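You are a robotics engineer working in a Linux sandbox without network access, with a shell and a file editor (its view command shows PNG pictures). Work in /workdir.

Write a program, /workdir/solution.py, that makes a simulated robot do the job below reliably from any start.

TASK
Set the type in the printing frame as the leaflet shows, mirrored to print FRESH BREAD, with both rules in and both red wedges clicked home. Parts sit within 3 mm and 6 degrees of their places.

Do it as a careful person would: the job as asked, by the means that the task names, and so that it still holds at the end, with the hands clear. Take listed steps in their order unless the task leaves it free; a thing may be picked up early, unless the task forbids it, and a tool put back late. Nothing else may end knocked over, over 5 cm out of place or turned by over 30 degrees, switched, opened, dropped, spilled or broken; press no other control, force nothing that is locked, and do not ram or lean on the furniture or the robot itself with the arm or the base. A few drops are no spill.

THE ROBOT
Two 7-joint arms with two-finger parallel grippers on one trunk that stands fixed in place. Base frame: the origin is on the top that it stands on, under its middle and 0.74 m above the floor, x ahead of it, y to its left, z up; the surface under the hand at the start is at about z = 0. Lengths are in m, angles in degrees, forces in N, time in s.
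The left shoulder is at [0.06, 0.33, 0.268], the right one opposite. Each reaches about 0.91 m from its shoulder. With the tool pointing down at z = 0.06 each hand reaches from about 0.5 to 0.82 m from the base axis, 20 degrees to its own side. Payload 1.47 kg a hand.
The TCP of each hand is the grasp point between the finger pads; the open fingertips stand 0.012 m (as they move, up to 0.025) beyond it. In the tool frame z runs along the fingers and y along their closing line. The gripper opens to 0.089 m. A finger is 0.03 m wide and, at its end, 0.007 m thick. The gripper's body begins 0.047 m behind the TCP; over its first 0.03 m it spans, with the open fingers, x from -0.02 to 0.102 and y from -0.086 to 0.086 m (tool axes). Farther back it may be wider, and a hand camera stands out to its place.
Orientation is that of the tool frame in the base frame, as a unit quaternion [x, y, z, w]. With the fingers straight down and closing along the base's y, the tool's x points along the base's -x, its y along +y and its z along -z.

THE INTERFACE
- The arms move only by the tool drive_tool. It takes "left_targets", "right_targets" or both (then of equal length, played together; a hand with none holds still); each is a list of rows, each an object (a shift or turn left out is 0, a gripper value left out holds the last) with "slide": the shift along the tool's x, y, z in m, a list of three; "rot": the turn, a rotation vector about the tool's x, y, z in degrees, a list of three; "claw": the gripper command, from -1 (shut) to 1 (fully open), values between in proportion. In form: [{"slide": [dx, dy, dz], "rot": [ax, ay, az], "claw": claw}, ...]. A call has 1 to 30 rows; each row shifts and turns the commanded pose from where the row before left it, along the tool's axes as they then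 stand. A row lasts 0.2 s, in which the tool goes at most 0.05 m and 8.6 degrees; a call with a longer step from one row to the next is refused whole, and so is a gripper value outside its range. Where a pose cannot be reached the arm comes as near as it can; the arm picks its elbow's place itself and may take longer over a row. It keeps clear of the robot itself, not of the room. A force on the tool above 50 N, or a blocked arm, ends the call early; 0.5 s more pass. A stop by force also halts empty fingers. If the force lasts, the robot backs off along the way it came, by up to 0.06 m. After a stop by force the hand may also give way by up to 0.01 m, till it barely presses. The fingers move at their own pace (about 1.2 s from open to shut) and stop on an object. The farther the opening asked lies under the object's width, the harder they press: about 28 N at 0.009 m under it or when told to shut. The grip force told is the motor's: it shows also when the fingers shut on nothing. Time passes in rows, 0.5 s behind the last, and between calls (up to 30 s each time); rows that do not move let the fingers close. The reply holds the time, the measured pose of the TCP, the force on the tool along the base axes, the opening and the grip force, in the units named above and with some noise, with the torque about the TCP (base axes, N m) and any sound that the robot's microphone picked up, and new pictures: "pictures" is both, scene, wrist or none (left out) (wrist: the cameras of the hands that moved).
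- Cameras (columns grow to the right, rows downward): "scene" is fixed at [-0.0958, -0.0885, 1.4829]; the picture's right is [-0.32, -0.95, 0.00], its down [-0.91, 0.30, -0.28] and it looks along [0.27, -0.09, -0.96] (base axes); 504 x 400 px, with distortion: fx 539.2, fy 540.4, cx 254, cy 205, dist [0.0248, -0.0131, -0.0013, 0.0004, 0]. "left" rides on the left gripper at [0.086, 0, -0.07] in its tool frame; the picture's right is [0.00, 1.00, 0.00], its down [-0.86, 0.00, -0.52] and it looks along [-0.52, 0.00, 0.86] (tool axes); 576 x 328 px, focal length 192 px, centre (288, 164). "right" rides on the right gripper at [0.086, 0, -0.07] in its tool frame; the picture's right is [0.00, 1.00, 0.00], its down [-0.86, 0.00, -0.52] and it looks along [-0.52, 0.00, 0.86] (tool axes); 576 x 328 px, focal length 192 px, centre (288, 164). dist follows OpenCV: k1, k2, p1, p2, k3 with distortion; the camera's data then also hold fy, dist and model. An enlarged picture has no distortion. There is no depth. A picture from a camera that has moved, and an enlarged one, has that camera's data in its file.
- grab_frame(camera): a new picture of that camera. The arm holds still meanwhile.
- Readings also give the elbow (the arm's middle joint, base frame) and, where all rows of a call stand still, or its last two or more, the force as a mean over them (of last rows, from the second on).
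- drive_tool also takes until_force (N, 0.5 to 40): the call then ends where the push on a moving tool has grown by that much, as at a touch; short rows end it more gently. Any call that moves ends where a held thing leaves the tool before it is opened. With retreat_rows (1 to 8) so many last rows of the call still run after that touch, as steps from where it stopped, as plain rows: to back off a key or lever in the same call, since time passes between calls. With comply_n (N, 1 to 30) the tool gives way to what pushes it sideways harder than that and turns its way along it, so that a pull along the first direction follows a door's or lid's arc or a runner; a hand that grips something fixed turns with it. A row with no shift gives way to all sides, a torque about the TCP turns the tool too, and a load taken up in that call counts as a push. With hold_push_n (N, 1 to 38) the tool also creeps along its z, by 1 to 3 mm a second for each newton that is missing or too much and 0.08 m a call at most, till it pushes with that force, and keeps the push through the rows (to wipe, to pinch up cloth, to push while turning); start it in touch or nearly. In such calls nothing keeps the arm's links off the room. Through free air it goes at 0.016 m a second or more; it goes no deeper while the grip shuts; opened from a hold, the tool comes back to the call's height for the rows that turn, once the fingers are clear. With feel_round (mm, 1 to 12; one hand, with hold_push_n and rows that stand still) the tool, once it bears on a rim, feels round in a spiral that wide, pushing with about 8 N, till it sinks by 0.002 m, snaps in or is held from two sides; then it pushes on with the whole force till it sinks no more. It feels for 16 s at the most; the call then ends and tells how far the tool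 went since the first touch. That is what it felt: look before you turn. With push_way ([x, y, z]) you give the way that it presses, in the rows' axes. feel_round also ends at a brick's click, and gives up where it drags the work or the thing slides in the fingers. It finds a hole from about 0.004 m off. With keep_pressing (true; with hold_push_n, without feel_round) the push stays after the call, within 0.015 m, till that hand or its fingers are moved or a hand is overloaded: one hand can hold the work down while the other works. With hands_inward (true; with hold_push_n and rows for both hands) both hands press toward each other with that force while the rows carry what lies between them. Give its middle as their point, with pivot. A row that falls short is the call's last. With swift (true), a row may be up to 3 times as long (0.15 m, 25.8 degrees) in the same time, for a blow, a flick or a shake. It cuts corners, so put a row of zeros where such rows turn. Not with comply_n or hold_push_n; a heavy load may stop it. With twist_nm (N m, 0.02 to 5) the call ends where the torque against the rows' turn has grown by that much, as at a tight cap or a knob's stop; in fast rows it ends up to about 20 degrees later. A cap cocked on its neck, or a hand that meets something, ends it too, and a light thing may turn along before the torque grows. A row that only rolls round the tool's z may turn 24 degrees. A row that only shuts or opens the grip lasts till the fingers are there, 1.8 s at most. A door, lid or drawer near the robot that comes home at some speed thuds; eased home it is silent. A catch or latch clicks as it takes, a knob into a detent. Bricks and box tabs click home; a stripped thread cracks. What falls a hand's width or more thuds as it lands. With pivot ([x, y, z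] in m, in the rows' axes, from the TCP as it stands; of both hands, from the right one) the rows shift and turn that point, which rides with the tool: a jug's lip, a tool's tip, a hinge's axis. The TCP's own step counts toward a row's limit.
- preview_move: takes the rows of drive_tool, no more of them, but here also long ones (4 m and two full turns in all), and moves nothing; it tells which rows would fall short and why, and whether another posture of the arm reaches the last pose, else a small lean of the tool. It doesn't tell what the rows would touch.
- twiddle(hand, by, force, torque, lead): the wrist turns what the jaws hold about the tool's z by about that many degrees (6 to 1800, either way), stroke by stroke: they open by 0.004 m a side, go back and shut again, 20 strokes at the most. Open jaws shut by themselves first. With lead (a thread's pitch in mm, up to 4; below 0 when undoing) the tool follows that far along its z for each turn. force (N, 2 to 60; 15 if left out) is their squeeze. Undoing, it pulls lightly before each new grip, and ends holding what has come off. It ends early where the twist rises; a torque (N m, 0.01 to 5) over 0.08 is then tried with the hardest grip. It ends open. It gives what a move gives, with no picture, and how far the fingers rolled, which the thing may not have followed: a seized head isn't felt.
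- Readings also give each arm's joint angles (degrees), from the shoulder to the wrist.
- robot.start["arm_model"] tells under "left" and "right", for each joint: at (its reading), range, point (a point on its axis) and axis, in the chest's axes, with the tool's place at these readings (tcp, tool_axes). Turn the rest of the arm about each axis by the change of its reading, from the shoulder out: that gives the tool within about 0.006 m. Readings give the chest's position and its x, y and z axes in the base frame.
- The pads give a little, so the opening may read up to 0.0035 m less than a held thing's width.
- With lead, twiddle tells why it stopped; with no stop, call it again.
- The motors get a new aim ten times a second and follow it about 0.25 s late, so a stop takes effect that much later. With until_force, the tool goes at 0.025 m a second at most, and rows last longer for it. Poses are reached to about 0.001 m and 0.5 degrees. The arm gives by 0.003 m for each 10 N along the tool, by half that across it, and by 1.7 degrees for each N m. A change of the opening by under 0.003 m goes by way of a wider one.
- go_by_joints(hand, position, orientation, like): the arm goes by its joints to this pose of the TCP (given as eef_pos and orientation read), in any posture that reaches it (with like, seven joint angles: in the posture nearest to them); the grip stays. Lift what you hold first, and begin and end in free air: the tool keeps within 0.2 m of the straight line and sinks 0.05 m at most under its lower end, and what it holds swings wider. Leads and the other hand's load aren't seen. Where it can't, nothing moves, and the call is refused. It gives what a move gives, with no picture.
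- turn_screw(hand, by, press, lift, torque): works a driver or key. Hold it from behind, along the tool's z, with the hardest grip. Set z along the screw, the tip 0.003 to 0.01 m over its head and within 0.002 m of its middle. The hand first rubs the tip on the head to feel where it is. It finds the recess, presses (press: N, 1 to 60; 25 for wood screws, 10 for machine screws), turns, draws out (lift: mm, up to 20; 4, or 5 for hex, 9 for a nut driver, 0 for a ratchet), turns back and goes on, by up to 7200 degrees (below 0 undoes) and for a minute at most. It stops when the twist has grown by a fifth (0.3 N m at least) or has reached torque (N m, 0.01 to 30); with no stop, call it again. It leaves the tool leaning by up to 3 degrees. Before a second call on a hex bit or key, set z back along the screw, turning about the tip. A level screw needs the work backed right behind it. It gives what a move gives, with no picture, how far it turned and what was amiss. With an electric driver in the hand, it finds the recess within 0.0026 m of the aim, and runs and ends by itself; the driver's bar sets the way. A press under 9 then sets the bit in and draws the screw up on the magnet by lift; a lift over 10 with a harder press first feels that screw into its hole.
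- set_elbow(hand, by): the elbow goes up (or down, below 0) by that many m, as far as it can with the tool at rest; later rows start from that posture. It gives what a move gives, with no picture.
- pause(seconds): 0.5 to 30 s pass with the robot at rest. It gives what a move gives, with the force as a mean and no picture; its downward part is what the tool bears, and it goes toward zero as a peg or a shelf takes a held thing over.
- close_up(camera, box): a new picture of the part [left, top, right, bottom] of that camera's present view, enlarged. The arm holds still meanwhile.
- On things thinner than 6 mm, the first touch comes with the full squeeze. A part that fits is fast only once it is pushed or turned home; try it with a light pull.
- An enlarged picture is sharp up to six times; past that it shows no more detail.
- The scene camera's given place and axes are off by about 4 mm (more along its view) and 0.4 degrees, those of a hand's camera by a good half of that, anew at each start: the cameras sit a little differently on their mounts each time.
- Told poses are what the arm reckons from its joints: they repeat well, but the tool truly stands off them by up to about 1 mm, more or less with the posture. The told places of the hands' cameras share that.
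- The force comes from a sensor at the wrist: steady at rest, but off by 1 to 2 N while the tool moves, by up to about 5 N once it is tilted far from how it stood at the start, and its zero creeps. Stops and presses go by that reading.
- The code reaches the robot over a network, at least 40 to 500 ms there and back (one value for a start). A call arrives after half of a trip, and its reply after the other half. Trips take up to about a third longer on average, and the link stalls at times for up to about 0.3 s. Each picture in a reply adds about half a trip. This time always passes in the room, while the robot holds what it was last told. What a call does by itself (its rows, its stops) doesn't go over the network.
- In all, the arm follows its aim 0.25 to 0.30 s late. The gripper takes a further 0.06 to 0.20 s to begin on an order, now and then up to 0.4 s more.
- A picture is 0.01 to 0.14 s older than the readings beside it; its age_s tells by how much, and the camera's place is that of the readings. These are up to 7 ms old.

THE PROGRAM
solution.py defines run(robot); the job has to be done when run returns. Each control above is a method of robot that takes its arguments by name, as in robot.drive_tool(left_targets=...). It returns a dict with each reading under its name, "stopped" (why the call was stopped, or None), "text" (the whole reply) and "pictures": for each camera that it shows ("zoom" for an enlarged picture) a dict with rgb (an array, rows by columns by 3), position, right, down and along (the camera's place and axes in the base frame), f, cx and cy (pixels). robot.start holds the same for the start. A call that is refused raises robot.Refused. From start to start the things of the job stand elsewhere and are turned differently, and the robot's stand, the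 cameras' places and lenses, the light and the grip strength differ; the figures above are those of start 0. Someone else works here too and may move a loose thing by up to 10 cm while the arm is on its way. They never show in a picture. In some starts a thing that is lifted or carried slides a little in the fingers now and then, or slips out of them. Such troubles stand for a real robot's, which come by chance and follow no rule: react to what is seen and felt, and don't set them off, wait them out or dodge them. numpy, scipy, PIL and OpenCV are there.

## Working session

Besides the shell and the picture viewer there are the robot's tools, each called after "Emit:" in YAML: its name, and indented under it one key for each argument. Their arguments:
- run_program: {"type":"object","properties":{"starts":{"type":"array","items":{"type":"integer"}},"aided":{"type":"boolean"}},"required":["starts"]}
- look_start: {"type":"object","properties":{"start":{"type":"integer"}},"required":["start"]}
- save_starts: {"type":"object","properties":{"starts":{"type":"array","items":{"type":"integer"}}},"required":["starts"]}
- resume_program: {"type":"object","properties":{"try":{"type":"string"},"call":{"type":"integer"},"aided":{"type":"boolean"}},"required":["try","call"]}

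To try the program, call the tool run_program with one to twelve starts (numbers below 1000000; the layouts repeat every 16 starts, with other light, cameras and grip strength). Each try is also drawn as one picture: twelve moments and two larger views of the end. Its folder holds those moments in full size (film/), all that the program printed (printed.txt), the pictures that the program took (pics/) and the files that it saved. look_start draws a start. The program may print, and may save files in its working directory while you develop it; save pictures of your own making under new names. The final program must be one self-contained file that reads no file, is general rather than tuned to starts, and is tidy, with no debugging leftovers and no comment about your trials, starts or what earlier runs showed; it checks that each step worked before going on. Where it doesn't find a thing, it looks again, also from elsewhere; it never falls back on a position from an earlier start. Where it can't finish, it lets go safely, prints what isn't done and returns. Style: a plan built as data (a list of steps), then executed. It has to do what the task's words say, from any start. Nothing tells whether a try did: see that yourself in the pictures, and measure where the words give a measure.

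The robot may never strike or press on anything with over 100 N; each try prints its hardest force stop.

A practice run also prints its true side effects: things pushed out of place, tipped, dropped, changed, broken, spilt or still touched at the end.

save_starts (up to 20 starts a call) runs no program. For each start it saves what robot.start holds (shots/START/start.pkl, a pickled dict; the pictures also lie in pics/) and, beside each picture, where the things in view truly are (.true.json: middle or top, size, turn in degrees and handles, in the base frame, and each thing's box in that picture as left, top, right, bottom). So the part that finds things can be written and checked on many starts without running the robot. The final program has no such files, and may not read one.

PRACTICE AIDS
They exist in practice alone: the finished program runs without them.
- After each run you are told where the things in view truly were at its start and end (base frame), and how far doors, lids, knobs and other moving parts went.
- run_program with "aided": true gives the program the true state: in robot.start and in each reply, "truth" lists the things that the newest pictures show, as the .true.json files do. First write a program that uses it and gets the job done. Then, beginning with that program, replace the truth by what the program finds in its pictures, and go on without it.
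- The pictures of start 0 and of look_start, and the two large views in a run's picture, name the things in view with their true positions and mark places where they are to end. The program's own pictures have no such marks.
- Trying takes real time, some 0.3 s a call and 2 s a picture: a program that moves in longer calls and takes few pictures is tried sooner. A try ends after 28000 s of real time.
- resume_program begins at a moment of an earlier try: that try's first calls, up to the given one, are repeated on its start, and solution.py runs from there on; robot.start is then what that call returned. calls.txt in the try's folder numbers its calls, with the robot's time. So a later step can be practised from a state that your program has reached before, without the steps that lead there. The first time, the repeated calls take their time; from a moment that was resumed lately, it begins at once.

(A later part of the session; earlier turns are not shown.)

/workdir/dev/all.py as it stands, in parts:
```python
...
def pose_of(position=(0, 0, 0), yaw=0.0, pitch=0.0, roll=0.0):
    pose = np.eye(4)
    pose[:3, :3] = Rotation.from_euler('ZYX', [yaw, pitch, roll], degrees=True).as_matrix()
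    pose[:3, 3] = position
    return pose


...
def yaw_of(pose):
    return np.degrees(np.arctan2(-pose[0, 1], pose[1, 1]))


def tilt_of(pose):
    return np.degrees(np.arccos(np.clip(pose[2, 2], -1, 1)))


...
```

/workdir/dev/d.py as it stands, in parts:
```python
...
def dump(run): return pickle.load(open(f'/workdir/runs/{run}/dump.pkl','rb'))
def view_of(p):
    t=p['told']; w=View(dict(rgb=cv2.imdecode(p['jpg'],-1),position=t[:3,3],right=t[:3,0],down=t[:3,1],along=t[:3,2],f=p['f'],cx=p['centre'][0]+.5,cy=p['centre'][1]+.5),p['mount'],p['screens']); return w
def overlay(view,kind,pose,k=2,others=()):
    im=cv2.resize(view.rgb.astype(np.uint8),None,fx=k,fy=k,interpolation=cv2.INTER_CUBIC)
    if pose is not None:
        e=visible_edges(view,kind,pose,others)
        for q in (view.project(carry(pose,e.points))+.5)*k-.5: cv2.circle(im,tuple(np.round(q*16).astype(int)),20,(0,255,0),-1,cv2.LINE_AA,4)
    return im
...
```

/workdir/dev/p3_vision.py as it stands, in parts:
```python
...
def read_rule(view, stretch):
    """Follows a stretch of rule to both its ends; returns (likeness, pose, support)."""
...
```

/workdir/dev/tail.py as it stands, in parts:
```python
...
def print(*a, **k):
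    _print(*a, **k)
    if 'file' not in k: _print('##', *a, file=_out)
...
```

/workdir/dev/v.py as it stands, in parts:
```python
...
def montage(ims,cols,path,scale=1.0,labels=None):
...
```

Emit:
run_program:
  starts: [125,127,112,113,114,115]

```text
start 125: the program ran to its end; ended at 826 s after 569 calls; force stops 0; side effects: none; picture: runs/022_start125/film.png
truly, at the start (base frame, m): letter f block middle [0.51, -0.353, 0.012], turned -55.0 degrees; letter r block middle [0.114, -0.482, 0.012], turned 87.0 degrees; letter e block middle [0.436, -0.081, 0.012], turned 154.0 degrees; letter s block middle [0.6, 0.204, 0.012], turned 177.0 degrees; letter h block middle [0.29, -0.34, 0.016], turned 55.0 degrees; letter b block middle [0.384, -0.421, 0.016], turned 97.0 degrees; letter r block middle [0.201, -0.376, 0.012], turned -91.0 degrees; letter e block middle [0.11, 0.149, 0.012], turned -120.0 degrees; letter a block middle [0.458, 0.309, 0.016], turned 170.0 degrees; letter d block middle [0.457, 0.202, 0.016], turned 79.0 degrees; line rule middle [0.46, 0.025, 0.012], turned -26.0 degrees; line rule middle [0.406, -0.262, 0.012], turned 163.0 degrees; locking wedge middle [0.14, -0.236, 0.011], turned -101.0 degrees; locking wedge middle [0.179, -0.07, 0.011], turned 170.0 degrees; letter k block middle [0.355, 0.153, 0.016], turned -88.0 degrees; letter p block middle [0.355, -0.353, 0.016], turned -173.0 degrees
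truly, at the end (base frame, m): letter f block middle [0.337, -0.169, 0.02], turned -90.0 degrees; letter r block middle [0.337, -0.139, 0.02], turned -90.0 degrees; letter e block middle [0.337, -0.109, 0.02], turned -89.0 degrees; letter s block middle [0.338, -0.08, 0.02], turned -90.0 degrees; letter h block middle [0.337, -0.049, 0.02], turned -90.0 degrees; letter b block middle [0.283, -0.171, 0.02], turned -90.0 degrees; letter r block middle [0.283, -0.14, 0.02], turned -90.0 degrees; letter e block middle [0.283, -0.11, 0.02], turned -90.0 degrees; letter a block middle [0.284, -0.079, 0.02], turned -90.0 degrees; letter d block middle [0.283, -0.046, 0.02], turned -90.0 degrees; line rule middle [0.38, -0.106, 0.02], turned -90.0 degrees; line rule middle [0.241, -0.105, 0.02], turned -90.0 degrees; locking wedge middle [0.283, -0.019, 0.019], turned -90.0 degrees; locking wedge middle [0.337, -0.024, 0.019], turned -90.0 degrees; type tray middle [0.355, -0.425, 0.006], turned -90.0 degrees; letter p block middle [0.355, -0.353, 0.016], turned -173.0 degrees
Trouble with the rule in the far slot: the rule is no longer where it was.
Trouble with the rule in the far slot: the rule is no longer where it was.
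FRESH BREAD is set and locked.

start 127: the program ran to its end; ended at 726 s after 597 calls; force stops 0; side effects: none; picture: runs/022_start127/film.png
truly, at the start (base frame, m): letter f block middle [0.081, -0.541, 0.012], turned 84.0 degrees; letter r block middle [0.405, -0.244, 0.012], turned 103.0 degrees; letter e block middle [0.312, -0.608, 0.012], turned -73.0 degrees; letter s block middle [0.415, -0.014, 0.012], turned -87.0 degrees; letter h block middle [0.006, -0.435, 0.012], turned 50.0 degrees; letter b block middle [0.202, -0.619, 0.012], turned 28.0 degrees; letter r block middle [0.425, -0.339, 0.015], turned 86.0 degrees; letter e block middle [0.338, 0.301, 0.016], turned -139.0 degrees; letter a block middle [0.217, 0.413, 0.012], turned 103.0 degrees; letter d block middle [0.038, 0.093, 0.012], turned 107.0 degrees; line rule middle [0.044, -0.16, 0.012], turned -74.0 degrees; line rule middle [0.379, -0.124, 0.012], turned -56.0 degrees; locking wedge middle [0.308, -0.508, 0.015], turned 81.0 degrees; locking wedge middle [0.417, 0.211, 0.011], turned -173.0 degrees; leaflet middle [0.561, -0.097, 0.133], turned -91.0 degrees; letter k block middle [0.255, 0.153, 0.016], turned -88.0 degrees
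truly, at the end (base frame, m): letter f block middle [0.237, -0.169, 0.02], turned -90.0 degrees; letter r block middle [0.237, -0.14, 0.02], turned -90.0 degrees; letter e block middle [0.236, -0.109, 0.02], turned -90.0 degrees; letter s block middle [0.238, -0.08, 0.02], turned -90.0 degrees; letter h block middle [0.238, -0.049, 0.02], turned -90.0 degrees; letter b block middle [0.183, -0.171, 0.02], turned -90.0 degrees; letter r block middle [0.182, -0.14, 0.02], turned -90.0 degrees; letter e block middle [0.183, -0.11, 0.02], turned -90.0 degrees; letter a block middle [0.183, -0.079, 0.02], turned -90.0 degrees; letter d block middle [0.183, -0.046, 0.02], turned -90.0 degrees; line rule middle [0.14, -0.106, 0.02], turned -90.0 degrees; line rule middle [0.28, -0.106, 0.02], turned -90.0 degrees; locking wedge middle [0.183, -0.02, 0.019], turned -90.0 degrees; locking wedge middle [0.237, -0.024, 0.019], turned 90.0 degrees; type tray middle [0.255, -0.425, 0.006], turned -90.0 degrees; letter p block middle [0.255, -0.353, 0.016], turned -173.0 degrees
Trouble with the H in the far row: the fingers missed the H.
FRESH BREAD is set and locked.

start 112: the program ran to its end; ended at 709 s after 505 calls; force stops 0; side effects: none; picture: runs/022_start112/film.png
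truly, at the start (base frame, m): letter f block middle [0.442, -0.507, 0.016], turned -84.0 degrees; letter r block middle [0.434, -0.594, 0.016], turned -112.0 degrees; letter e block middle [0.183, -0.511, 0.012], turned 30.0 degrees; letter s block middle [0.381, -0.049, 0.012], turned -71.0 degrees; letter h block middle [0.401, -0.713, 0.012], turned 143.0 degrees; letter b block middle [0.235, -0.379, 0.012], turned 166.0 degrees; letter r block middle [0.459, -0.452, 0.016], turned 77.0 degrees; letter e block middle [0.562, 0.123, 0.012], turned -136.0 degrees; letter a block middle [0.338, 0.131, 0.016], turned -49.0 degrees; letter d block middle [0.115, 0.099, 0.012], turned -110.0 degrees; line rule middle [0.187, -0.081, 0.012], turned 37.0 degrees; line rule middle [0.409, -0.343, 0.012], turned 25.0 degrees; locking wedge middle [0.117, -0.517, 0.011], turned 129.0 degrees; locking wedge middle [0.423, 0.158, 0.015], turned 42.0 degrees; letter k block middle [0.355, 0.053, 0.016], turned -88.0 degrees; type tray middle [0.355, 0.125, 0.006], turned -90.0 degrees
truly, at the end (base frame, m): letter f block middle [0.338, -0.269, 0.02], turned -90.0 degrees; letter r block middle [0.337, -0.24, 0.02], turned -90.0 degrees; letter e block middle [0.283, -0.21, 0.02], turned -90.0 degrees; letter s block middle [0.338, -0.18, 0.02], turned -90.0 degrees; letter h block middle [0.337, -0.149, 0.02], turned -90.0 degrees; letter b block middle [0.283, -0.271, 0.02], turned -90.0 degrees; letter r block middle [0.283, -0.24, 0.02], turned -90.0 degrees; letter e block middle [0.337, -0.209, 0.02], turned -90.0 degrees; letter a block middle [0.283, -0.179, 0.02], turned -90.0 degrees; letter d block middle [0.283, -0.145, 0.02], turned -90.0 degrees; line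 rule middle [0.38, -0.206, 0.02], turned 90.0 degrees; line rule middle [0.24, -0.205, 0.02], turned 90.0 degrees; locking wedge middle [0.283, -0.119, 0.019], turned -90.0 degrees; locking wedge middle [0.337, -0.124, 0.019], turned 90.0 degrees; type tray middle [0.356, -0.525, 0.006], turned -90.0 degrees; letter p block middle [0.355, -0.453, 0.016], turned -173.0 degrees
FRESH BREAD is set and locked.

start 113: the program ran to its end; ended at 916 s after 650 calls; force stops 0; side effects: none; picture: runs/022_start113/film.png
truly, at the start (base frame, m): letter f block middle [0.282, -0.174, 0.016], turned 6.0 degrees; letter r block middle [0.388, -0.096, 0.016], turned -56.0 degrees; letter e block middle [0.091, -0.215, 0.012], turned -79.0 degrees; letter s block middle [0.236, 0.473, 0.016], turned 41.0 degrees; letter h block middle [0.063, -0.082, 0.012], turned 158.0 degrees; letter b block middle [0.324, -0.381, 0.012], turned -49.0 degrees; letter r block middle [0.339, -0.266, 0.016], turned -22.0 degrees; letter e block middle [0.113, 0.452, 0.012], turned -14.0 degrees; letter a block middle [0.386, 0.421, 0.016], turned 59.0 degrees; letter d block middle [0.401, 0.562, 0.016], turned -56.0 degrees; line rule middle [0.395, 0.144, 0.012], turned -104.0 degrees; line rule middle [0.38, 0.01, 0.012], turned 3.0 degrees; locking wedge middle [0.515, -0.059, 0.011], turned 72.0 degrees; locking wedge middle [0.398, 0.514, 0.015], turned -88.0 degrees; leaflet middle [0.593, 0.223, 0.133], turned -86.0 degrees; letter k block middle [0.32, 0.42, 0.016], turned -84.0 degrees
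truly, at the end (base frame, m): letter f block middle [0.288, 0.081, 0.02], turned -90.0 degrees; letter r block middle [0.287, 0.11, 0.02], turned -90.0 degrees; letter e block middle [0.233, 0.14, 0.02], turned -90.0 degrees; letter s block middle [0.286, 0.17, 0.02], turned -90.0 degrees; letter h block middle [0.287, 0.201, 0.02], turned -90.0 degrees; letter b block middle [0.232, 0.079, 0.02], turned -90.0 degrees; letter r block middle [0.233, 0.11, 0.02], turned -90.0 degrees; letter e block middle [0.287, 0.141, 0.02], turned -90.0 degrees; letter a block middle [0.232, 0.171, 0.02], turned -90.0 degrees; letter d block middle [0.233, 0.203, 0.02], turned -89.0 degrees; line rule middle [0.19, 0.144, 0.02], turned -90.0 degrees; line rule middle [0.33, 0.145, 0.02], turned 90.0 degrees; locking wedge middle [0.233, 0.23, 0.019], turned 90.0 degrees; locking wedge middle [0.287, 0.226, 0.019], turned 90.0 degrees; type tray middle [0.315, 0.492, 0.006], turned -86.0 degrees; letter k block middle [0.32, 0.42, 0.016], turned -84.0 degrees
Trouble with the R in the far row: the R is no longer where it was.
Trouble with the rule in the far slot: the rule slipped out of the fingers.
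FRESH BREAD is set and locked.

start 114: the program ran to its end; ended at 922 s after 541 calls; force stops 0; side effects: none; picture: runs/022_start114/film.png
truly, at the start (base frame, m): letter f block middle [0.442, -0.614, 0.016], turned -6.0 degrees; letter r block middle [0.295, -0.358, 0.012], turned 142.0 degrees; letter e block middle [0.446, -0.327, 0.012], turned 170.0 degrees; letter s block middle [0.133, -0.006, 0.012], turned 89.0 degrees; letter h block middle [0.521, -0.441, 0.012], turned 164.0 degrees; letter b block middle [0.306, -0.543, 0.016], turned -49.0 degrees; letter r block middle [0.516, -0.567, 0.015], turned -44.0 degrees; letter e block middle [0.291, 0.175, 0.016], turned 91.0 degrees; letter a block middle [0.291, 0.073, 0.016], turned -3.0 degrees; letter d block middle [0.191, 0.152, 0.016], turned 128.0 degrees; line rule middle [0.416, -0.034, 0.012], turned 2.0 degrees; line rule middle [0.475, -0.199, 0.012], turned -121.0 degrees; locking wedge middle [0.236, -0.365, 0.011], turned -87.0 degrees; locking wedge middle [0.079, 0.091, 0.011], turned 20.0 degrees; letter p block middle [0.355, -0.453, 0.016], turned -173.0 degrees; type tray middle [0.355, -0.525, 0.006], turned -90.0 degrees
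truly, at the end (base frame, m): letter f block middle [0.338, -0.269, 0.02], turned -90.0 degrees; letter r block middle [0.337, -0.24, 0.02], turned -90.0 degrees; letter e block middle [0.337, -0.209, 0.02], turned -90.0 degrees; letter s block middle [0.337, -0.18, 0.02], turned -90.0 degrees; letter h block middle [0.336, -0.15, 0.02], turned -90.0 degrees; letter b block middle [0.283, -0.271, 0.02], turned -90.0 degrees; letter r block middle [0.283, -0.24, 0.02], turned -90.0 degrees; letter e block middle [0.283, -0.21, 0.02], turned -90.0 degrees; letter a block middle [0.283, -0.179, 0.02], turned -90.0 degrees; letter d block middle [0.283, -0.146, 0.02], turned -90.0 degrees; line rule middle [0.38, -0.206, 0.02], turned -90.0 degrees; line rule middle [0.24, -0.206, 0.02], turned -90.0 degrees; locking wedge middle [0.337, -0.124, 0.019], turned 90.0 degrees; locking wedge middle [0.283, -0.12, 0.019], turned 90.0 degrees; type tray middle [0.358, -0.524, 0.006], turned -89.0 degrees; letter p block middle [0.357, -0.452, 0.016], turned -173.0 degrees
Trouble with the wedge in the far row: the wedge does not sit in the fingers as it should.
FRESH BREAD is set and locked.

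start 115: the program ran to its end; ended at 971 s after 617 calls; force stops 0; side effects: none; picture: runs/022_start115/film.png
truly, at the start (base frame, m): letter f block middle [0.313, 0.028, 0.012], turned -178.0 degrees; letter r block middle [0.39, -0.133, 0.016], turned 114.0 degrees; letter e block middle [0.418, 0.078, 0.012], turned 51.0 degrees; letter s block middle [0.464, 0.236, 0.012], turned 179.0 degrees; letter h block middle [0.097, -0.118, 0.012], turned -134.0 degrees; letter b block middle [0.47, -0.303, 0.012], turned -153.0 degrees; letter r block middle [0.265, -0.169, 0.016], turned -169.0 degrees; letter e block middle [0.433, 0.585, 0.016], turned 111.0 degrees; letter a block middle [0.238, 0.508, 0.016], turned -105.0 degrees; letter d block middle [0.272, 0.364, 0.012], turned -7.0 degrees; line rule middle [0.405, 0.339, 0.012], turned 153.0 degrees; locking wedge middle [0.202, -0.279, 0.011], turned -74.0 degrees; locking wedge middle [0.182, 0.206, 0.011], turned -56.0 degrees; leaflet middle [0.649, 0.2, 0.133], turned -90.0 degrees; letter p block middle [0.355, -0.053, 0.016], turned -173.0 degrees; letter k block middle [0.342, 0.462, 0.016], turned -87.0 degrees
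truly, at the end (base frame, m): letter f block middle [0.338, 0.131, 0.02], turned -90.0 degrees; letter r block middle [0.283, 0.16, 0.02], turned -90.0 degrees; letter e block middle [0.283, 0.191, 0.02], turned -90.0 degrees; letter s block middle [0.336, 0.221, 0.02], turned -90.0 degrees; letter h block middle [0.337, 0.25, 0.02], turned -90.0 degrees; letter b block middle [0.283, 0.129, 0.02], turned -90.0 degrees; letter r block middle [0.337, 0.161, 0.02], turned -90.0 degrees; letter e block middle [0.337, 0.191, 0.02], turned -90.0 degrees; letter a block middle [0.282, 0.222, 0.02], turned -90.0 degrees; letter d block middle [0.282, 0.254, 0.02], turned -90.0 degrees; line rule middle [0.38, 0.194, 0.02], turned 90.0 degrees; line rule middle [0.24, 0.195, 0.02], turned 90.0 degrees; locking wedge middle [0.283, 0.281, 0.019], turned -90.0 degrees; locking wedge middle [0.337, 0.276, 0.019], turned -90.0 degrees; letter o block middle [0.26, 0.604, 0.016], turned -89.0 degrees; type tray middle [0.34, 0.534, 0.006], turned -89.0 degrees
Trouble with the B in the near row: the B does not sit in the fingers as it should.
Trouble with the B in the near row: the B slipped out of the fingers.
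FRESH BREAD is set and locked.
```

```bash
cd /workdir; for s in 125 127; do echo "=== $s"; grep -B7 -A12 "^## Trouble" runs/022_start$s/log.txt | cut -c1-260; done
```

```text
=== 125
    fit sight_frame frame pic 168 [-0.21 -0.45  0.24] [-0.03 -0.04 -0.11] sup 1.00
    fit shows_seated wedge pic 169 [-1.14  0.19  0.49] [-0.07 -0.13 -0.12] sup 1.00
  < sits_well (right, the wedge in the near row) -> True
> set_part (the rule in the far slot) t=690 cpu=44 sw [1, 96]
    straighten right [22.9, -65.3, -45.1, 133.2, -51.6, 89.7, 45.1] -> [-79.3, -37.6, 18.7, 137.4, 15.0, 64.3, -12.7] 3.1s None
> find_parts (None) t=700 cpu=44 sw [1, 19]
> pick (Move(0.1 left Hold(kind='rule', face='foot', turn=180, pitch=0, slant=0, depth=0.007, slide=0.0) <0.4619 0.0257 -0.0014 y-26.6 t0.0> <0.3809 -0.1053 0.0080 y-90.0 t0.0>)) t=700 cpu=44 sw [1, 19]
## Trouble with the rule in the far slot: the rule is no longer where it was.
> find_parts ([ 0.46  0.03 -0.  ]) t=708 cpu=45 sw [39, 19]
  < identify (left, type, [0.44 0.04 0.  ]) -> Part(rule <0.4602 0.0251 -0.0010 y153.7 t0.8>)
> examine (wedge, [ 0.31 -0.02  0.01]) t=713 cpu=45 sw [37, 19]
> pick (Move(0.1 left Hold(kind='rule', face='foot', turn=180, pitch=0, slant=0, depth=0.007, slide=0.0) <0.4602 0.0251 -0.0010 y-26.3 t0.0> <0.3809 -0.1053 0.0080 y-90.0 t0.0>)) t=713 cpu=46 sw [37, 19]
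## Trouble with the rule in the far slot: the rule is no longer where it was.
> find_parts ([ 0.46  0.03 -0.  ]) t=720 cpu=46 sw [38, 19]
  < identify (left, type, [0.45 0.03 0.  ]) -> Part(rule <0.4600 0.0251 -0.0015 y153.7 t1.1>)
> examine (wedge, [ 0.31 -0.02  0.01]) t=725 cpu=46 sw [36, 19]
> pick (Move(0.1 left Hold(kind='rule', face='foot', turn=180, pitch=0, slant=0, depth=0.007, slide=0.0) <0.4600 0.0251 -0.0015 y-26.3 t0.0> <0.3809 -0.1053 0.0080 y-90.0 t0.0>)) t=725 cpu=47 sw [36, 19]
    drive 7 {'until_force': 6} <0.4601 0.0258 0.0373 y153.7 t179.9> F [-0.2, -0.6, -0.3] w 0.0231  
> insert (left, the rule in the far slot) t=740 cpu=47 sw [39, 19]
    fit sight_load rule pic 179 [-0.56  0.24  0.47] [-0.14 -0.    0.16] sup 0.96
    fit sight_frame frame pic 180 [ 0.36 -0.3  -0.17] [-0.1   0.04  0.17] sup 0.70
    drive 4 {'until_force': 6} <0.3809 -0.1056 0.0597 y90.3 t179.7> F [-0.2, -0.7, -1.0] w 0.012  
    settle [ 0.47 -0.27  0.53] [0.11 0.05 0.2 ] 6.4s
    drive 9 {'until_force': 4} <0.3804 -0.1056 0.0477 y89.8 t179.8> F [-0.4, -0.6, -0.7] w 0.012  
    drive 7 {'until_force': 4} <0.3805 -0.1060 0.0450 y89.8 t179.7> F [-0.4, -0.7, 0.0] w 0.012 row 5 (left hand): TOUCH 
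=== 127
> pick (Move(4.8 right Hold(kind='H', face='foot', turn=0, pitch=-12, slant=0, depth=0.007, slide=0.0) <0.0033 -0.4331 -0.0016 y49.9 t0.0> <0.2375 -0.0494 0.0080 y-90.0 t0.0>)) t=268 cpu=28 sw [14, 28]
  < identify (right, type, [ 0.   -0.43 -0.  ]) -> Part(H <0.0061 -0.4341 0.0004 y49.9 t0.5>)
    drive 3 {} <-0.0027 -0.4444 0.0719 y49.8 t167.9> F [0.5, 0.6, 0.3] w 0.0473  ["right hand out of reach, approached as far as the arm can: row 2 (row 2: the arm would meet the robot's body; short by 0.008 m and 0.0 degrees)"]
    drive 3 {} <-0.0028 -0.4441 0.0707 y49.9 t168.0> F [0.2, 0.4, 0.5] w 0.0473  ["right hand out of reach, approached as far as the arm can: row 1 (row 1: the arm would meet the robot's body; short by 0.003 m and 0.0 degrees)"]
    drive 3 {} <-0.0027 -0.4443 0.0709 y49.8 t167.9> F [0.1, 0.5, 0.6] w 0.0473  ["right hand out of reach, approached as far as the arm can: row 1 (row 1: the arm would meet the robot's body; short by 0.003 m and 0.0 degrees)"]
    drive 3 {} <-0.0028 -0.4442 0.0708 y49.8 t167.9> F [0.2, 0.4, 0.4] w 0.0473  ["right hand out of reach, approached as far as the arm can: row 1 (row 1: the arm would meet the robot's body; short by 0.004 m and 0.0 degrees)"]
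    drive 12 {'until_force': 6} <-0.0028 -0.4442 0.0708 y49.8 t167.9> F [0.1, 0.3, 0.3] w 0.0473  
## Trouble with the H in the far row: the fingers missed the H.
> find_parts ([ 0.   -0.43 -0.  ]) t=282 cpu=28 sw [14, 42]
  < identify (right, type, [ 0.5  -0.43  0.  ]) -> None
  < identify (right, type, [ 0.5  -0.49  0.  ]) -> None
  < identify (right, type, [ 0.51 -0.42  0.  ]) -> None
  < identify (right, type, [ 0.58 -0.44  0.  ]) -> None
  < identify (right, type, [ 0.57 -0.5   0.  ]) -> None
  < identify (right, type, [ 0.5  -0.49  0.  ]) -> None
  < identify (right, type, [ 0.5  -0.44  0.  ]) -> None
  < identify (right, type, [ 0.57 -0.45  0.  ]) -> None
  < identify (right, type, [ 0.56 -0.5   0.  ]) -> None
  < identify (right, type, [ 0.51 -0.42  0.  ]) -> None
  < identify (right, type, [ 0.5  -0.49  0.  ]) -> None
```

```bash
cd /workdir; for s in 114 115; do echo "=== $s"; grep -B7 -A22 "^## Trouble" runs/022_start$s/log.txt | cut -c1-260; done; grep -h -e leant -e "out of reach" -e blocked runs/022*/log.txt | cut -c1-300
```

```text
=== 114
    unreachable right [-54.59   0.36   0.32   0.17] -> [-12.81   0.18   0.04 -73.66  -0.    -0.     0.  ]
    unreachable right [-54.59   0.36   0.32   0.17] -> [ -8.82   0.18   0.04 -77.65  -0.    -0.     0.  ]
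> pick (Move(3.9 right Hold(kind='wedge', face='foot', turn=0, pitch=-12, slant=0, depth=0.007, slide=0.0) <0.2390 -0.3643 0.0017 y93.5 t0.0> <0.3377 -0.1232 0.0080 y-89.7 t0.0>)) t=623 cpu=35 sw [19, 19]
  < identify (right, wedge, [ 0.24 -0.36  0.  ]) -> Part(wedge <0.2364 -0.3659 0.0000 y93.8 t0.2>)
    drive 7 {'until_force': 6} <0.2375 -0.3774 0.0392 y93.5 t167.8> F [-0.3, -0.3, 0.4] w 0.0468  
> insert (right, the wedge in the far row) t=641 cpu=36 sw [19, 16]
    fit sight_load wedge pic 111 [ 0.02  1.37 -0.55] [ 0.02  0.11 -0.15] sup 0.38
## Trouble with the wedge in the far row: the wedge does not sit in the fingers as it should.
> put_down (right, <0.4400 -0.1200 0.0000 y-0.0 t0.0>) t=648 cpu=36 sw [19, 39]
    drive 15 {'until_force': 4} <0.4283 -0.1197 0.0393 y0.3 t168.2> F [-0.2, -0.4, 0.2] w 0.036 row 13 (right hand): TOUCH 
> find_parts ([ 0.44 -0.12  0.  ]) t=662 cpu=36 sw [19, 32]
> examine (wedge, [ 0.45 -0.12  0.  ]) t=671 cpu=37 sw [19, 24]
    straighten left [-13.3, -44.0, -30.9, 137.4, -26.5, 68.5, 22.7] -> [-80.6, -38.8, 18.9, 138.4, 16.0, 64.4, -14.4] 2.5s None
    fallen wedge [113, 114, 115, 116] 0.989 foot <0.4408 -0.1194 0.0004 y0.3 t0.5> | foot 0.989 t1, foot 0.989 t1, foot 0.988 t1, foot 0.988 t1, left side 0.987 t4, left side 0.986 t2, left side 0.985 t2
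> pick (Move(0.2 left Hold(kind='wedge', face='foot', turn=180, pitch=0, slant=0, depth=0.007, slide=0.0) <0.4408 -0.1194 0.0004 y0.3 t0.0> <0.3377 -0.1232 0.0080 y-89.7 t0.0>)) t=724 cpu=43 sw [19, 0]
  < identify (left, wedge, [ 0.44 -0.12  0.  ]) -> Part(wedge <0.4413 -0.1191 0.0001 y0.2 t0.2>)
    drive 6 {'until_force': 6} <0.4344 -0.1202 0.0381 y-179.7 t179.8> F [-0.4, -0.2, -0.2] w 0.0473  
> insert (left, the wedge in the far row) t=744 cpu=43 sw [54, 0]
    fit sight_load wedge pic 118 [-1.06  0.92 -0.47] [-0.08 -0.23 -0.07] sup 0.78
    fit sight_frame frame pic 119 [ 0.16  0.2  -0.44] [-0.12  0.1  -0.31] sup 0.91
    drive 4 {'until_force': 6} <0.3371 -0.1180 0.0609 y89.8 t179.5> F [0.0, -0.7, -0.4] w 0.036  
    settle [-0.3   0.36 -0.64] [0.45 0.08 0.2 ] 0.0s
    drive 10 {'until_force': 8} <0.3373 -0.1181 0.0490 y89.8 t179.5> F [-0.5, -0.4, -0.6] w 0.036  
    drive 7 {'until_force': 4} <0.3372 -0.1185 0.0462 y89.9 t179.7> F [-1.0, -0.2, -1.3] w 0.036 row 5 (left hand): TOUCH ['heard: snap']
  < insert  -> Part(wedge <0.3383 -0.1239 0.0076 y-90.2 t0.2>)
    fit sight_frame frame pic 120 [-0.17  0.27 -0.28] [-0.14  0.1  -0.33] sup 0.92
    fit shows_seated wedge pic 121 [-0.11 -0.14  0.89] [-0.01  0.08 -0.11] sup 1.00
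  < sits_well (left, the wedge in the far row) -> True
> set_part (the wedge in the near row) t=762 cpu=43 sw [72, 0]
    straighten left [-158.2, 64.4, 135.6, 133.2, -50.7, 89.4, 44.3] -> [-80.2, -38.4, 19.2, 137.3, 15.5, 64.9, -13.5] 5.1s None
=== 115
> set_part (the B in the near row) t=426 cpu=30 sw [2, 12]
> find_parts (None) t=426 cpu=30 sw [2, 12]
> pick (Move(0.1 right Hold(kind='B', face='foot', turn=0, pitch=0, slant=0, depth=0.007, slide=0.0) <0.4713 -0.3045 -0.0008 y-152.9 t0.0> <0.2827 0.1287 0.0080 y-89.9 t0.0>)) t=426 cpu=30 sw [2, 12]
  < identify (right, type, [ 0.47 -0.3  -0.  ]) -> Part(B <0.4697 -0.3028 0.0002 y-152.5 t0.5>)
    drive 6 {'until_force': 6} <0.4704 -0.3024 0.0371 y-152.6 t180.0> F [0.3, 0.1, -0.2] w 0.0467  
> insert (right, the B in the near row) t=442 cpu=30 sw [2, 9]
    fit sight_load B pic 125 [ 0.66  0.66 -0.75] [-0.06  0.3   0.02] sup 0.00
## Trouble with the B in the near row: the B does not sit in the fingers as it should.
> put_down (right, <0.2600 0.0300 0.0000 y90.0 t0.0>) t=448 cpu=31 sw [2, 16]
    drive 31 {} <0.2824 0.1289 0.0778 y-90.0 t179.7> F [0.4, 0.3, -0.3] w 0.0 row 1 (right hand): the held thing left the tool 
## Trouble with the B in the near row: the B slipped out of the fingers.
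> find_parts ([0.28 0.13 0.08]) t=452 cpu=31 sw [2, 17]
  < identify (right, type, [0.21 0.21 0.  ]) -> None
  < identify (right, type, [0.28 0.16 0.01]) -> None
  < identify (right, type, [0.28 0.16 0.01]) -> None
  < identify (right, type, [0.21 0.21 0.  ]) -> None
> examine (type, [0.28 0.14 0.01]) t=456 cpu=33 sw [2, 18]
    fallen B [132, 133, 134, 135] 0.914 left side <0.2833 0.1483 0.0089 y-89.0 t0.2> | left side 0.938 t1, right side 0.920 t0, left side 0.914 t0, right side 0.899 t0, far end 0.895 t3, near end 0.882 t3, far end 0.857 t2
> pick (Move(12.5 left Hold(kind='B', face='left side', turn=0, pitch=-30, slant=0, depth=0.007, slide=0.0) <0.2835 0.1371 0.0243 y-89.0 t90.0> <0.2600 0.0300 0.0000 y90.0 t0.0>)) t=513 cpu=43 sw [1, 10]
    sketch B [136] {'height': 0.0005} 0.981 left side <0.2825 0.1516 0.0089 y-89.9 t0.2>
    drive 7 {'until_force': 6} <0.2827 0.1661 0.0461 y-90.1 t150.3> F [-0.4, 1.5, 3.7] w 0.0471  
> put_down (left, <0.2600 0.0300 0.0000 y90.0 t0.0>) t=528 cpu=43 sw [41, 10]
    drive 15 {'until_force': 4} <0.2592 0.0500 0.0295 y90.0 t120.2> F [0.6, -1.1, 1.5] w 0.0361 row 12 (left hand): TOUCH 
    straighten left [-99.5, -8.2, 38.9, 107.3, -172.8, -64.4, 172.4] -> [-79.8, -37.5, 19.0, 137.7, 15.0, 64.1, -12.8] 5.8s None
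> find_parts (None) t=559 cpu=44 sw [19, 10]
> pick (Move(0.8 left Hold(kind='B', face='foot', turn=0, pitch=0, slant=0, depth=0.007, slide=0.0) <0.2600 0.0300 0.0000 y90.0 t0.0> <0.2827 0.1287 0.0080 y-89.9 t0.0>)) t=559 cpu=44 sw [19, 10]
  < identify (left, type, [0.26 0.03 0.  ]) -> Part(B <0.2602 0.0269 0.0002 y90.1 t0.2>)
    drive 6 {'until_force': 6} <0.2610 0.0257 0.0366 y90.3 t180.0> F [-0.4, 0.3, 0.0] w 0.0467  
> insert (left, the B in the near row) t=575 cpu=44 sw [76, 10]
    fit sight_load B pic 138 [-0.92 -0.32  0.29] [-0.01  0.51 -0.14] sup 0.89
    fit sight_frame frame pic 139 [-1.49  0.13  0.54] [ 0.04  0.   -0.06] sup 0.79
    drive 4 {'until_force': 6} <0.2827 0.1344 0.0596 y-89.8 t179.6> F [-0.5, 0.5, -0.1] w 0.0361  
    settle [ 0.16 -0.36 -0.98] [0.13 0.1  0.05] 0.0s
    drive 3 {'hold_push_n': 8, 'feel_round': 2.5} <0.2326 0.2078 0.0440 y91.5 t179.3> F [1.2, -0.3, 4.0] w 0.0361  ['left hand out of reach, approached as far as the arm can: row 3 (row 3: joint 4 at its end (1 is at the shoulder); short by 0.0 m and 0.0 degrees)', 'the left tool went since the firs
    drive 3 {} <-0.0027 -0.4444 0.0719 y49.8 t167.9> F [0.5, 0.6, 0.3] w 0.0473  ["right hand out of reach, approached as far as the arm can: row 2 (row 2: the arm would meet the robot's body; short by 0.008 m and 0.0 degrees)"]
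    drive 3 {} <-0.0028 -0.4441 0.0707 y49.9 t168.0> F [0.2, 0.4, 0.5] w 0.0473  ["right hand out of reach, approached as far as the arm can: row 1 (row 1: the arm would meet the robot's body; short by 0.003 m and 0.0 degrees)"]
    drive 3 {} <-0.0027 -0.4443 0.0709 y49.8 t167.9> F [0.1, 0.5, 0.6] w 0.0473  ["right hand out of reach, approached as far as the arm can: row 1 (row 1: the arm would meet the robot's body; short by 0.003 m and 0.0 degrees)"]
    drive 3 {} <-0.0028 -0.4442 0.0708 y49.8 t167.9> F [0.2, 0.4, 0.4] w 0.0473  ["right hand out of reach, approached as far as the arm can: row 1 (row 1: the arm would meet the robot's body; short by 0.004 m and 0.0 degrees)"]
```

```bash
cd /workdir/dev; cat > t38.py <<'E'
from d import *
import v
D=dump('022_start125'); ims=[]
for n in range(170,179):
    p=D['pics'][n]
    if p['who'][1]=='sight_part':
        w=view_of(p); g=pose_of((0.4602,0.0251,-0.001),-26.3)
        like,pose,sup=read_rule(w,g); print(n,like,sup,pose[:3,3],yaw_of(pose),tilt_of(pose))
        ims.append(overlay(w,'rule',pose))
D=dump('022_start114'); f=[x for x in D['fits'] if x[2]==111][0]; ims.append(overlay(view_of(D['pics'][111]),'wedge',f[4]))
v.montage(ims,2,'/tmp/a.png',0.8,list(range(len(ims))))
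E
python3 t38.py
```

```text
170 0.945921871448088 0.6470588235294118 [0.46 0.03 0.  ] -26.127884529007254 0.31066800721525284
174 0.9456102006175345 0.6470588235294118 [0.46 0.03 0.  ] -26.101527452881417 1.0100542465090847
178 0.9373734402049028 0.6470588235294118 [0.46 0.03 0.  ] -26.108563848301948 0.6198078791251324
```

View /tmp/a.png

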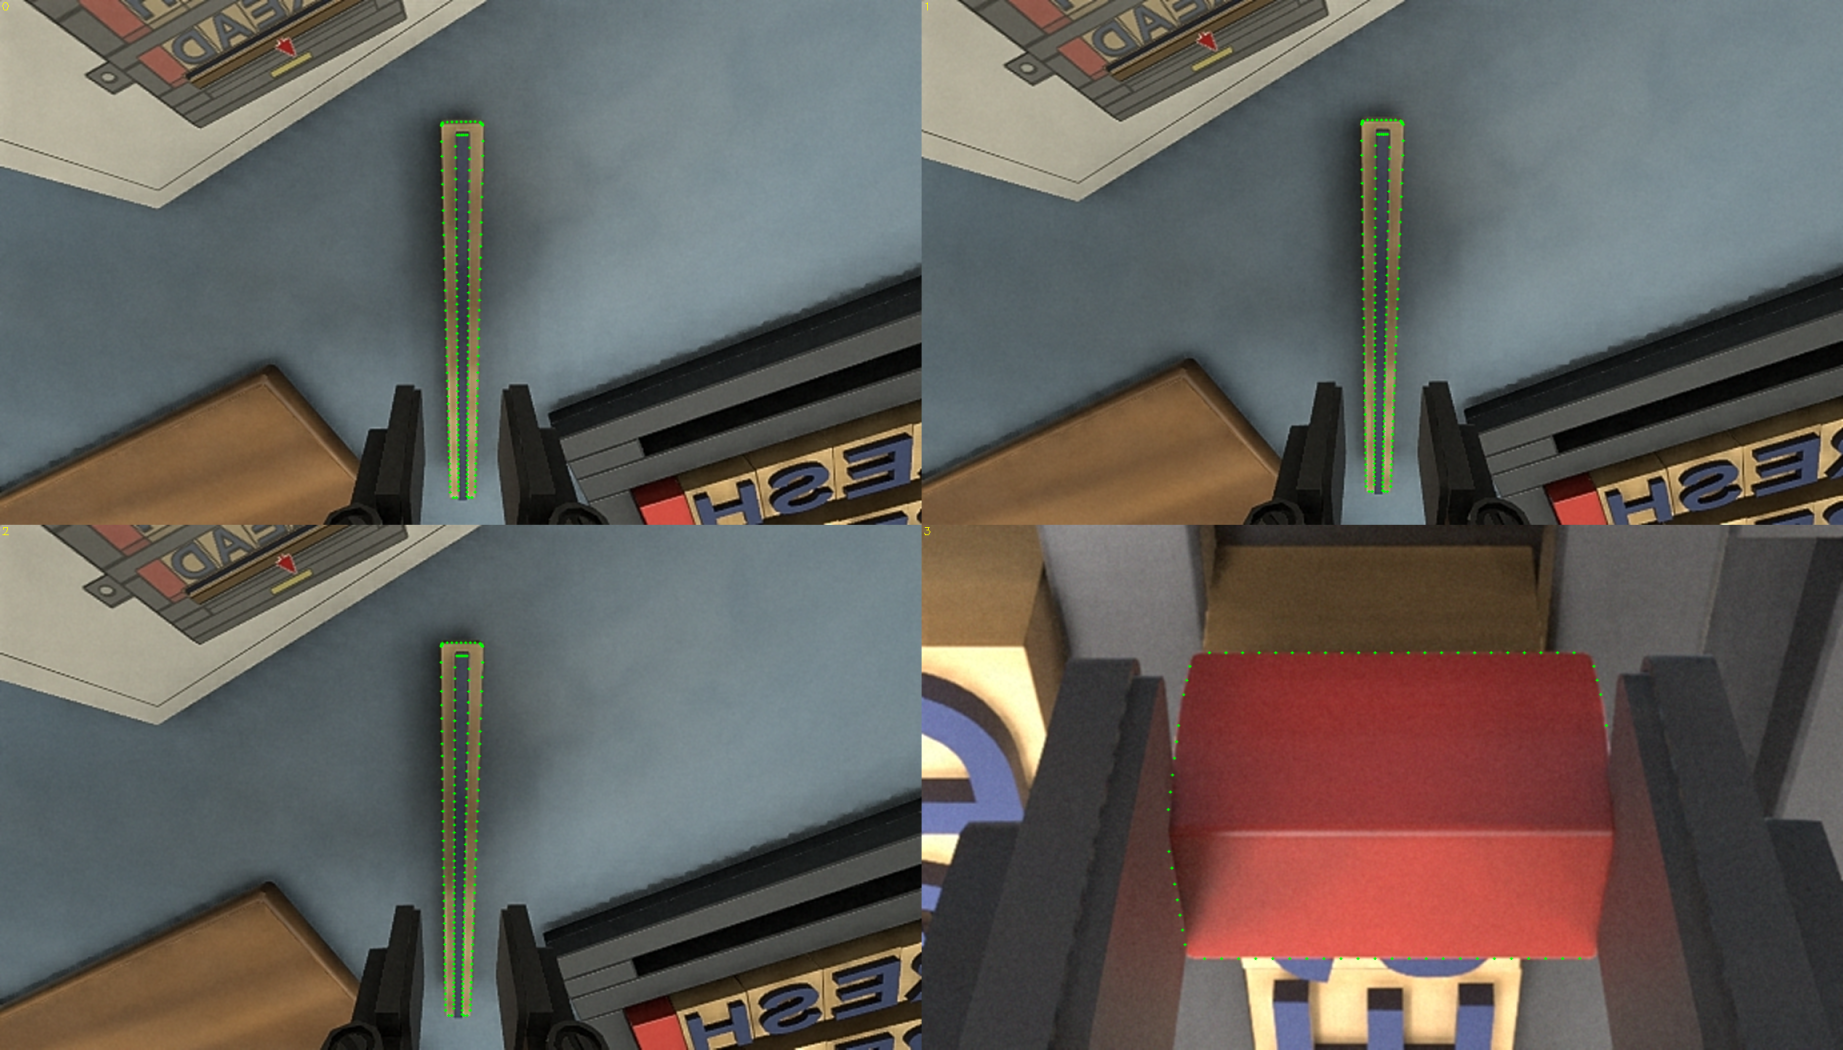

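```bash
cd /workdir/dev; cat > t39.py <<'E'
from d import *
import glob,collections
S=collections.defaultdict(list)
for f in sorted(glob.glob('/workdir/runs/0[12][0-9]_*/dump.pkl')):
    run=f.split('/')[3]
    if run<'016': continue
    D=dump(run)
    for x in D['fits']:
        if x[0] in('sight_load','shows_seated','sight_frame'): S[x[0],x[1] if x[1] in('rule','wedge','frame') else 'letter'].append((round(x[5],2),run[:3]+'_'+run[9:],x[2]))
for k,vs in S.items(): print(k,len(vs),sorted(vs)[:9])
D=dump('022_start125')
for n,g in ((170,pose_of((0.4619,0.0257,-0.0014),153.4)),(174,pose_of((0.4602,0.0251,-0.001),153.7))):
  for r in (-1,0,1):
    for pch in (-0.7,0,0.7):
        like,pose,sup=read_rule(view_of(D['pics'][n]),g@pose_of(roll=r,pitch=pch)); print(n,r,pch,'%.2f %.2f'%(like,sup),pose[:3,3]*1000,'%.1f %.1f'%(yaw_of(pose),tilt_of(pose)))
E
python3 t39.py
```

```text
('sight_load', 'letter') 423 [(0.0, '017_1', 126), (0.0, '017_1', 126), (0.0, '017_1', 143), (0.0, '017_1', 143), (0.0, '017_1', 143), (0.0, '017_5', 107), (0.0, '017_5', 112), (0.0, '017_5', 112), (0.0, '017_5', 112)]
('sight_frame', 'frame') 411 [(0.29, '017_5', 113), (0.42, '022_114', 92), (0.42, '022_125', 143), (0.45, '021_106', 136), (0.45, '022_114', 97), (0.49, '017_1', 190), (0.5, '021_107', 155), (0.5, '021_109', 94), (0.5, '022_112', 78)]
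('shows_seated', 'letter') 299 [(0.0, '017_1', 194), (0.02, '017_1', 194), (0.05, '017_1', 194), (0.06, '017_1', 194), (0.08, '017_1', 194), (0.09, '017_1', 194), (0.11, '017_1', 194), (0.12, '017_1', 194), (0.12, '017_1', 194)]
('sight_load', 'wedge') 38 [(0.0, '017_1', 179), (0.02, '017_1', 179), (0.02, '017_1', 179), (0.02, '017_1', 179), (0.15, '017_1', 174), (0.17, '017_1', 174), (0.2, '017_1', 174), (0.33, '017_1', 179), (0.38, '022_114', 111)]
('shows_seated', 'wedge') 51 [(0.82, '018_18', 210), (1.0, '017_1', 177), (1.0, '017_1', 182), (1.0, '017_1', 194), (1.0, '017_1', 194), (1.0, '018_18', 165), (1.0, '018_18', 171), (1.0, '018_18', 206), (1.0, '018_18', 206)]
('sight_load', 'rule') 92 [(0.0, '017_1', 184), (0.0, '017_1', 184), (0.0, '017_1', 184), (0.0, '017_1', 184), (0.0, '017_1', 184), (0.0, '017_1', 184), (0.0, '017_1', 189), (0.0, '017_1', 189), (0.0, '017_1', 189)]
('shows_seated', 'rule') 48 [(0.93, '021_107', 164), (0.93, '022_113', 187), (0.94, '018_18', 206), (0.94, '022_112', 146), (0.94, '022_114', 138), (0.99, '021_106', 201), (1.0, '017_1', 187), (1.0, '017_1', 192), (1.0, '017_1', 194)]
170 -1 -0.7 0.95 0.65 [460.23  26.17  -0.04] 153.9 0.6
170 -1 0 0.95 1.00 [460.31  26.6   -1.63] 153.8 2.3
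170 -1 0.7 0.95 1.00 [460.36  26.56  -1.32] 153.8 2.1
170 0 -0.7 0.95 0.65 [460.2   26.01   0.14] 153.9 0.2
170 0 0 0.95 0.35 [460.3   26.05  -0.1 ] 153.9 0.4
170 0 0.7 0.95 0.29 [460.33  26.07  -0.02] 153.9 0.4
170 1 -0.7 0.95 0.65 [460.18  25.89   0.21] 153.9 0.3
170 1 0 0.95 0.29 [460.27  25.89   0.1 ] 153.9 0.1
170 1 0.7 0.95 0.24 [460.28  25.88   0.19] 153.9 0.2
174 -1 -0.7 0.95 0.82 [460.33  26.55  -1.35] 153.8 2.3
174 -1 0 0.95 0.71 [460.39  26.51  -1.02] 153.8 2.1
174 -1 0.7 0.95 0.65 [460.46  26.46  -0.65] 153.9 2.0
174 0 -0.7 0.95 0.29 [460.31  25.9    0.44] 153.9 0.2
174 0 0 0.95 0.29 [460.32  25.86   0.6 ] 153.9 0.3
174 0 0.7 0.95 0.29 [460.33  25.86   0.7 ] 153.9 0.4
174 1 -0.7 0.95 0.65 [460.16  25.79   0.81] 153.9 0.7
174 1 0 0.95 0.65 [460.15  25.79   0.88] 153.9 0.7
174 1 0.7 0.95 0.65 [460.15  25.8    0.95] 153.9 0.8
```

```bash
cd /workdir/dev; ls; wc -l p*.py all.py; cat build.sh; cat ed.py
```

```text
all.py
base.py
build.sh
d.py
drop.py
e1.py
e2.py
e3.py
e4.py
e40.py
e41.py
e5.py
e6.py
e7.py
e8.py
e9.py
ed.py
ed1.py
ed2.py
fallen.py
g1.py
mkglyph.py
old1
old2
old3
p0_head.py
p1_glyphs.py
p2_geom.py
p3_vision.py
p4_arm.py
p5_table.py
p6_job.py
p7_plan.py
res.py
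t1.py
t10.py
t11.py
t12.py
t13.py
t14.py
t15.py
t2.py
t20.py
t21.py
t22.py
t23.py
t24.py
t25.py
t26.py
t27.py
t28.py
t29.py
t3.py
t30.py
t31.py
t32.py
t33.py
t34.py
t35.py
t36.py
t37.py
t38.py
t39.py
t4.py
t5.py
t6.py
t7.py
t8.py
t9.py
tail.py
v.py
    41 p0_head.py
    36 p1_glyphs.py
   194 p2_geom.py
   545 p3_vision.py
   161 p4_arm.py
   121 p5_table.py
   633 p6_job.py
    52 p7_plan.py
  1783 all.py
  3566 total
cd /workdir/dev; cat p[0-9]_*.py > all.py; cat all.py tail.py > ../solution.py; python3 -c "import all"
def sub(f,a,b):
    s=open(f).read(); assert s.count(a)==1,(f,a,s.count(a)); open(f,'w').write(s.replace(a,b))
def between(f,a,b,new):
    s=open(f).read(); i=s.index(a); j=s.index(b,i) if b else len(s); open(f,'w').write(s[:i]+new+s[j:])
```

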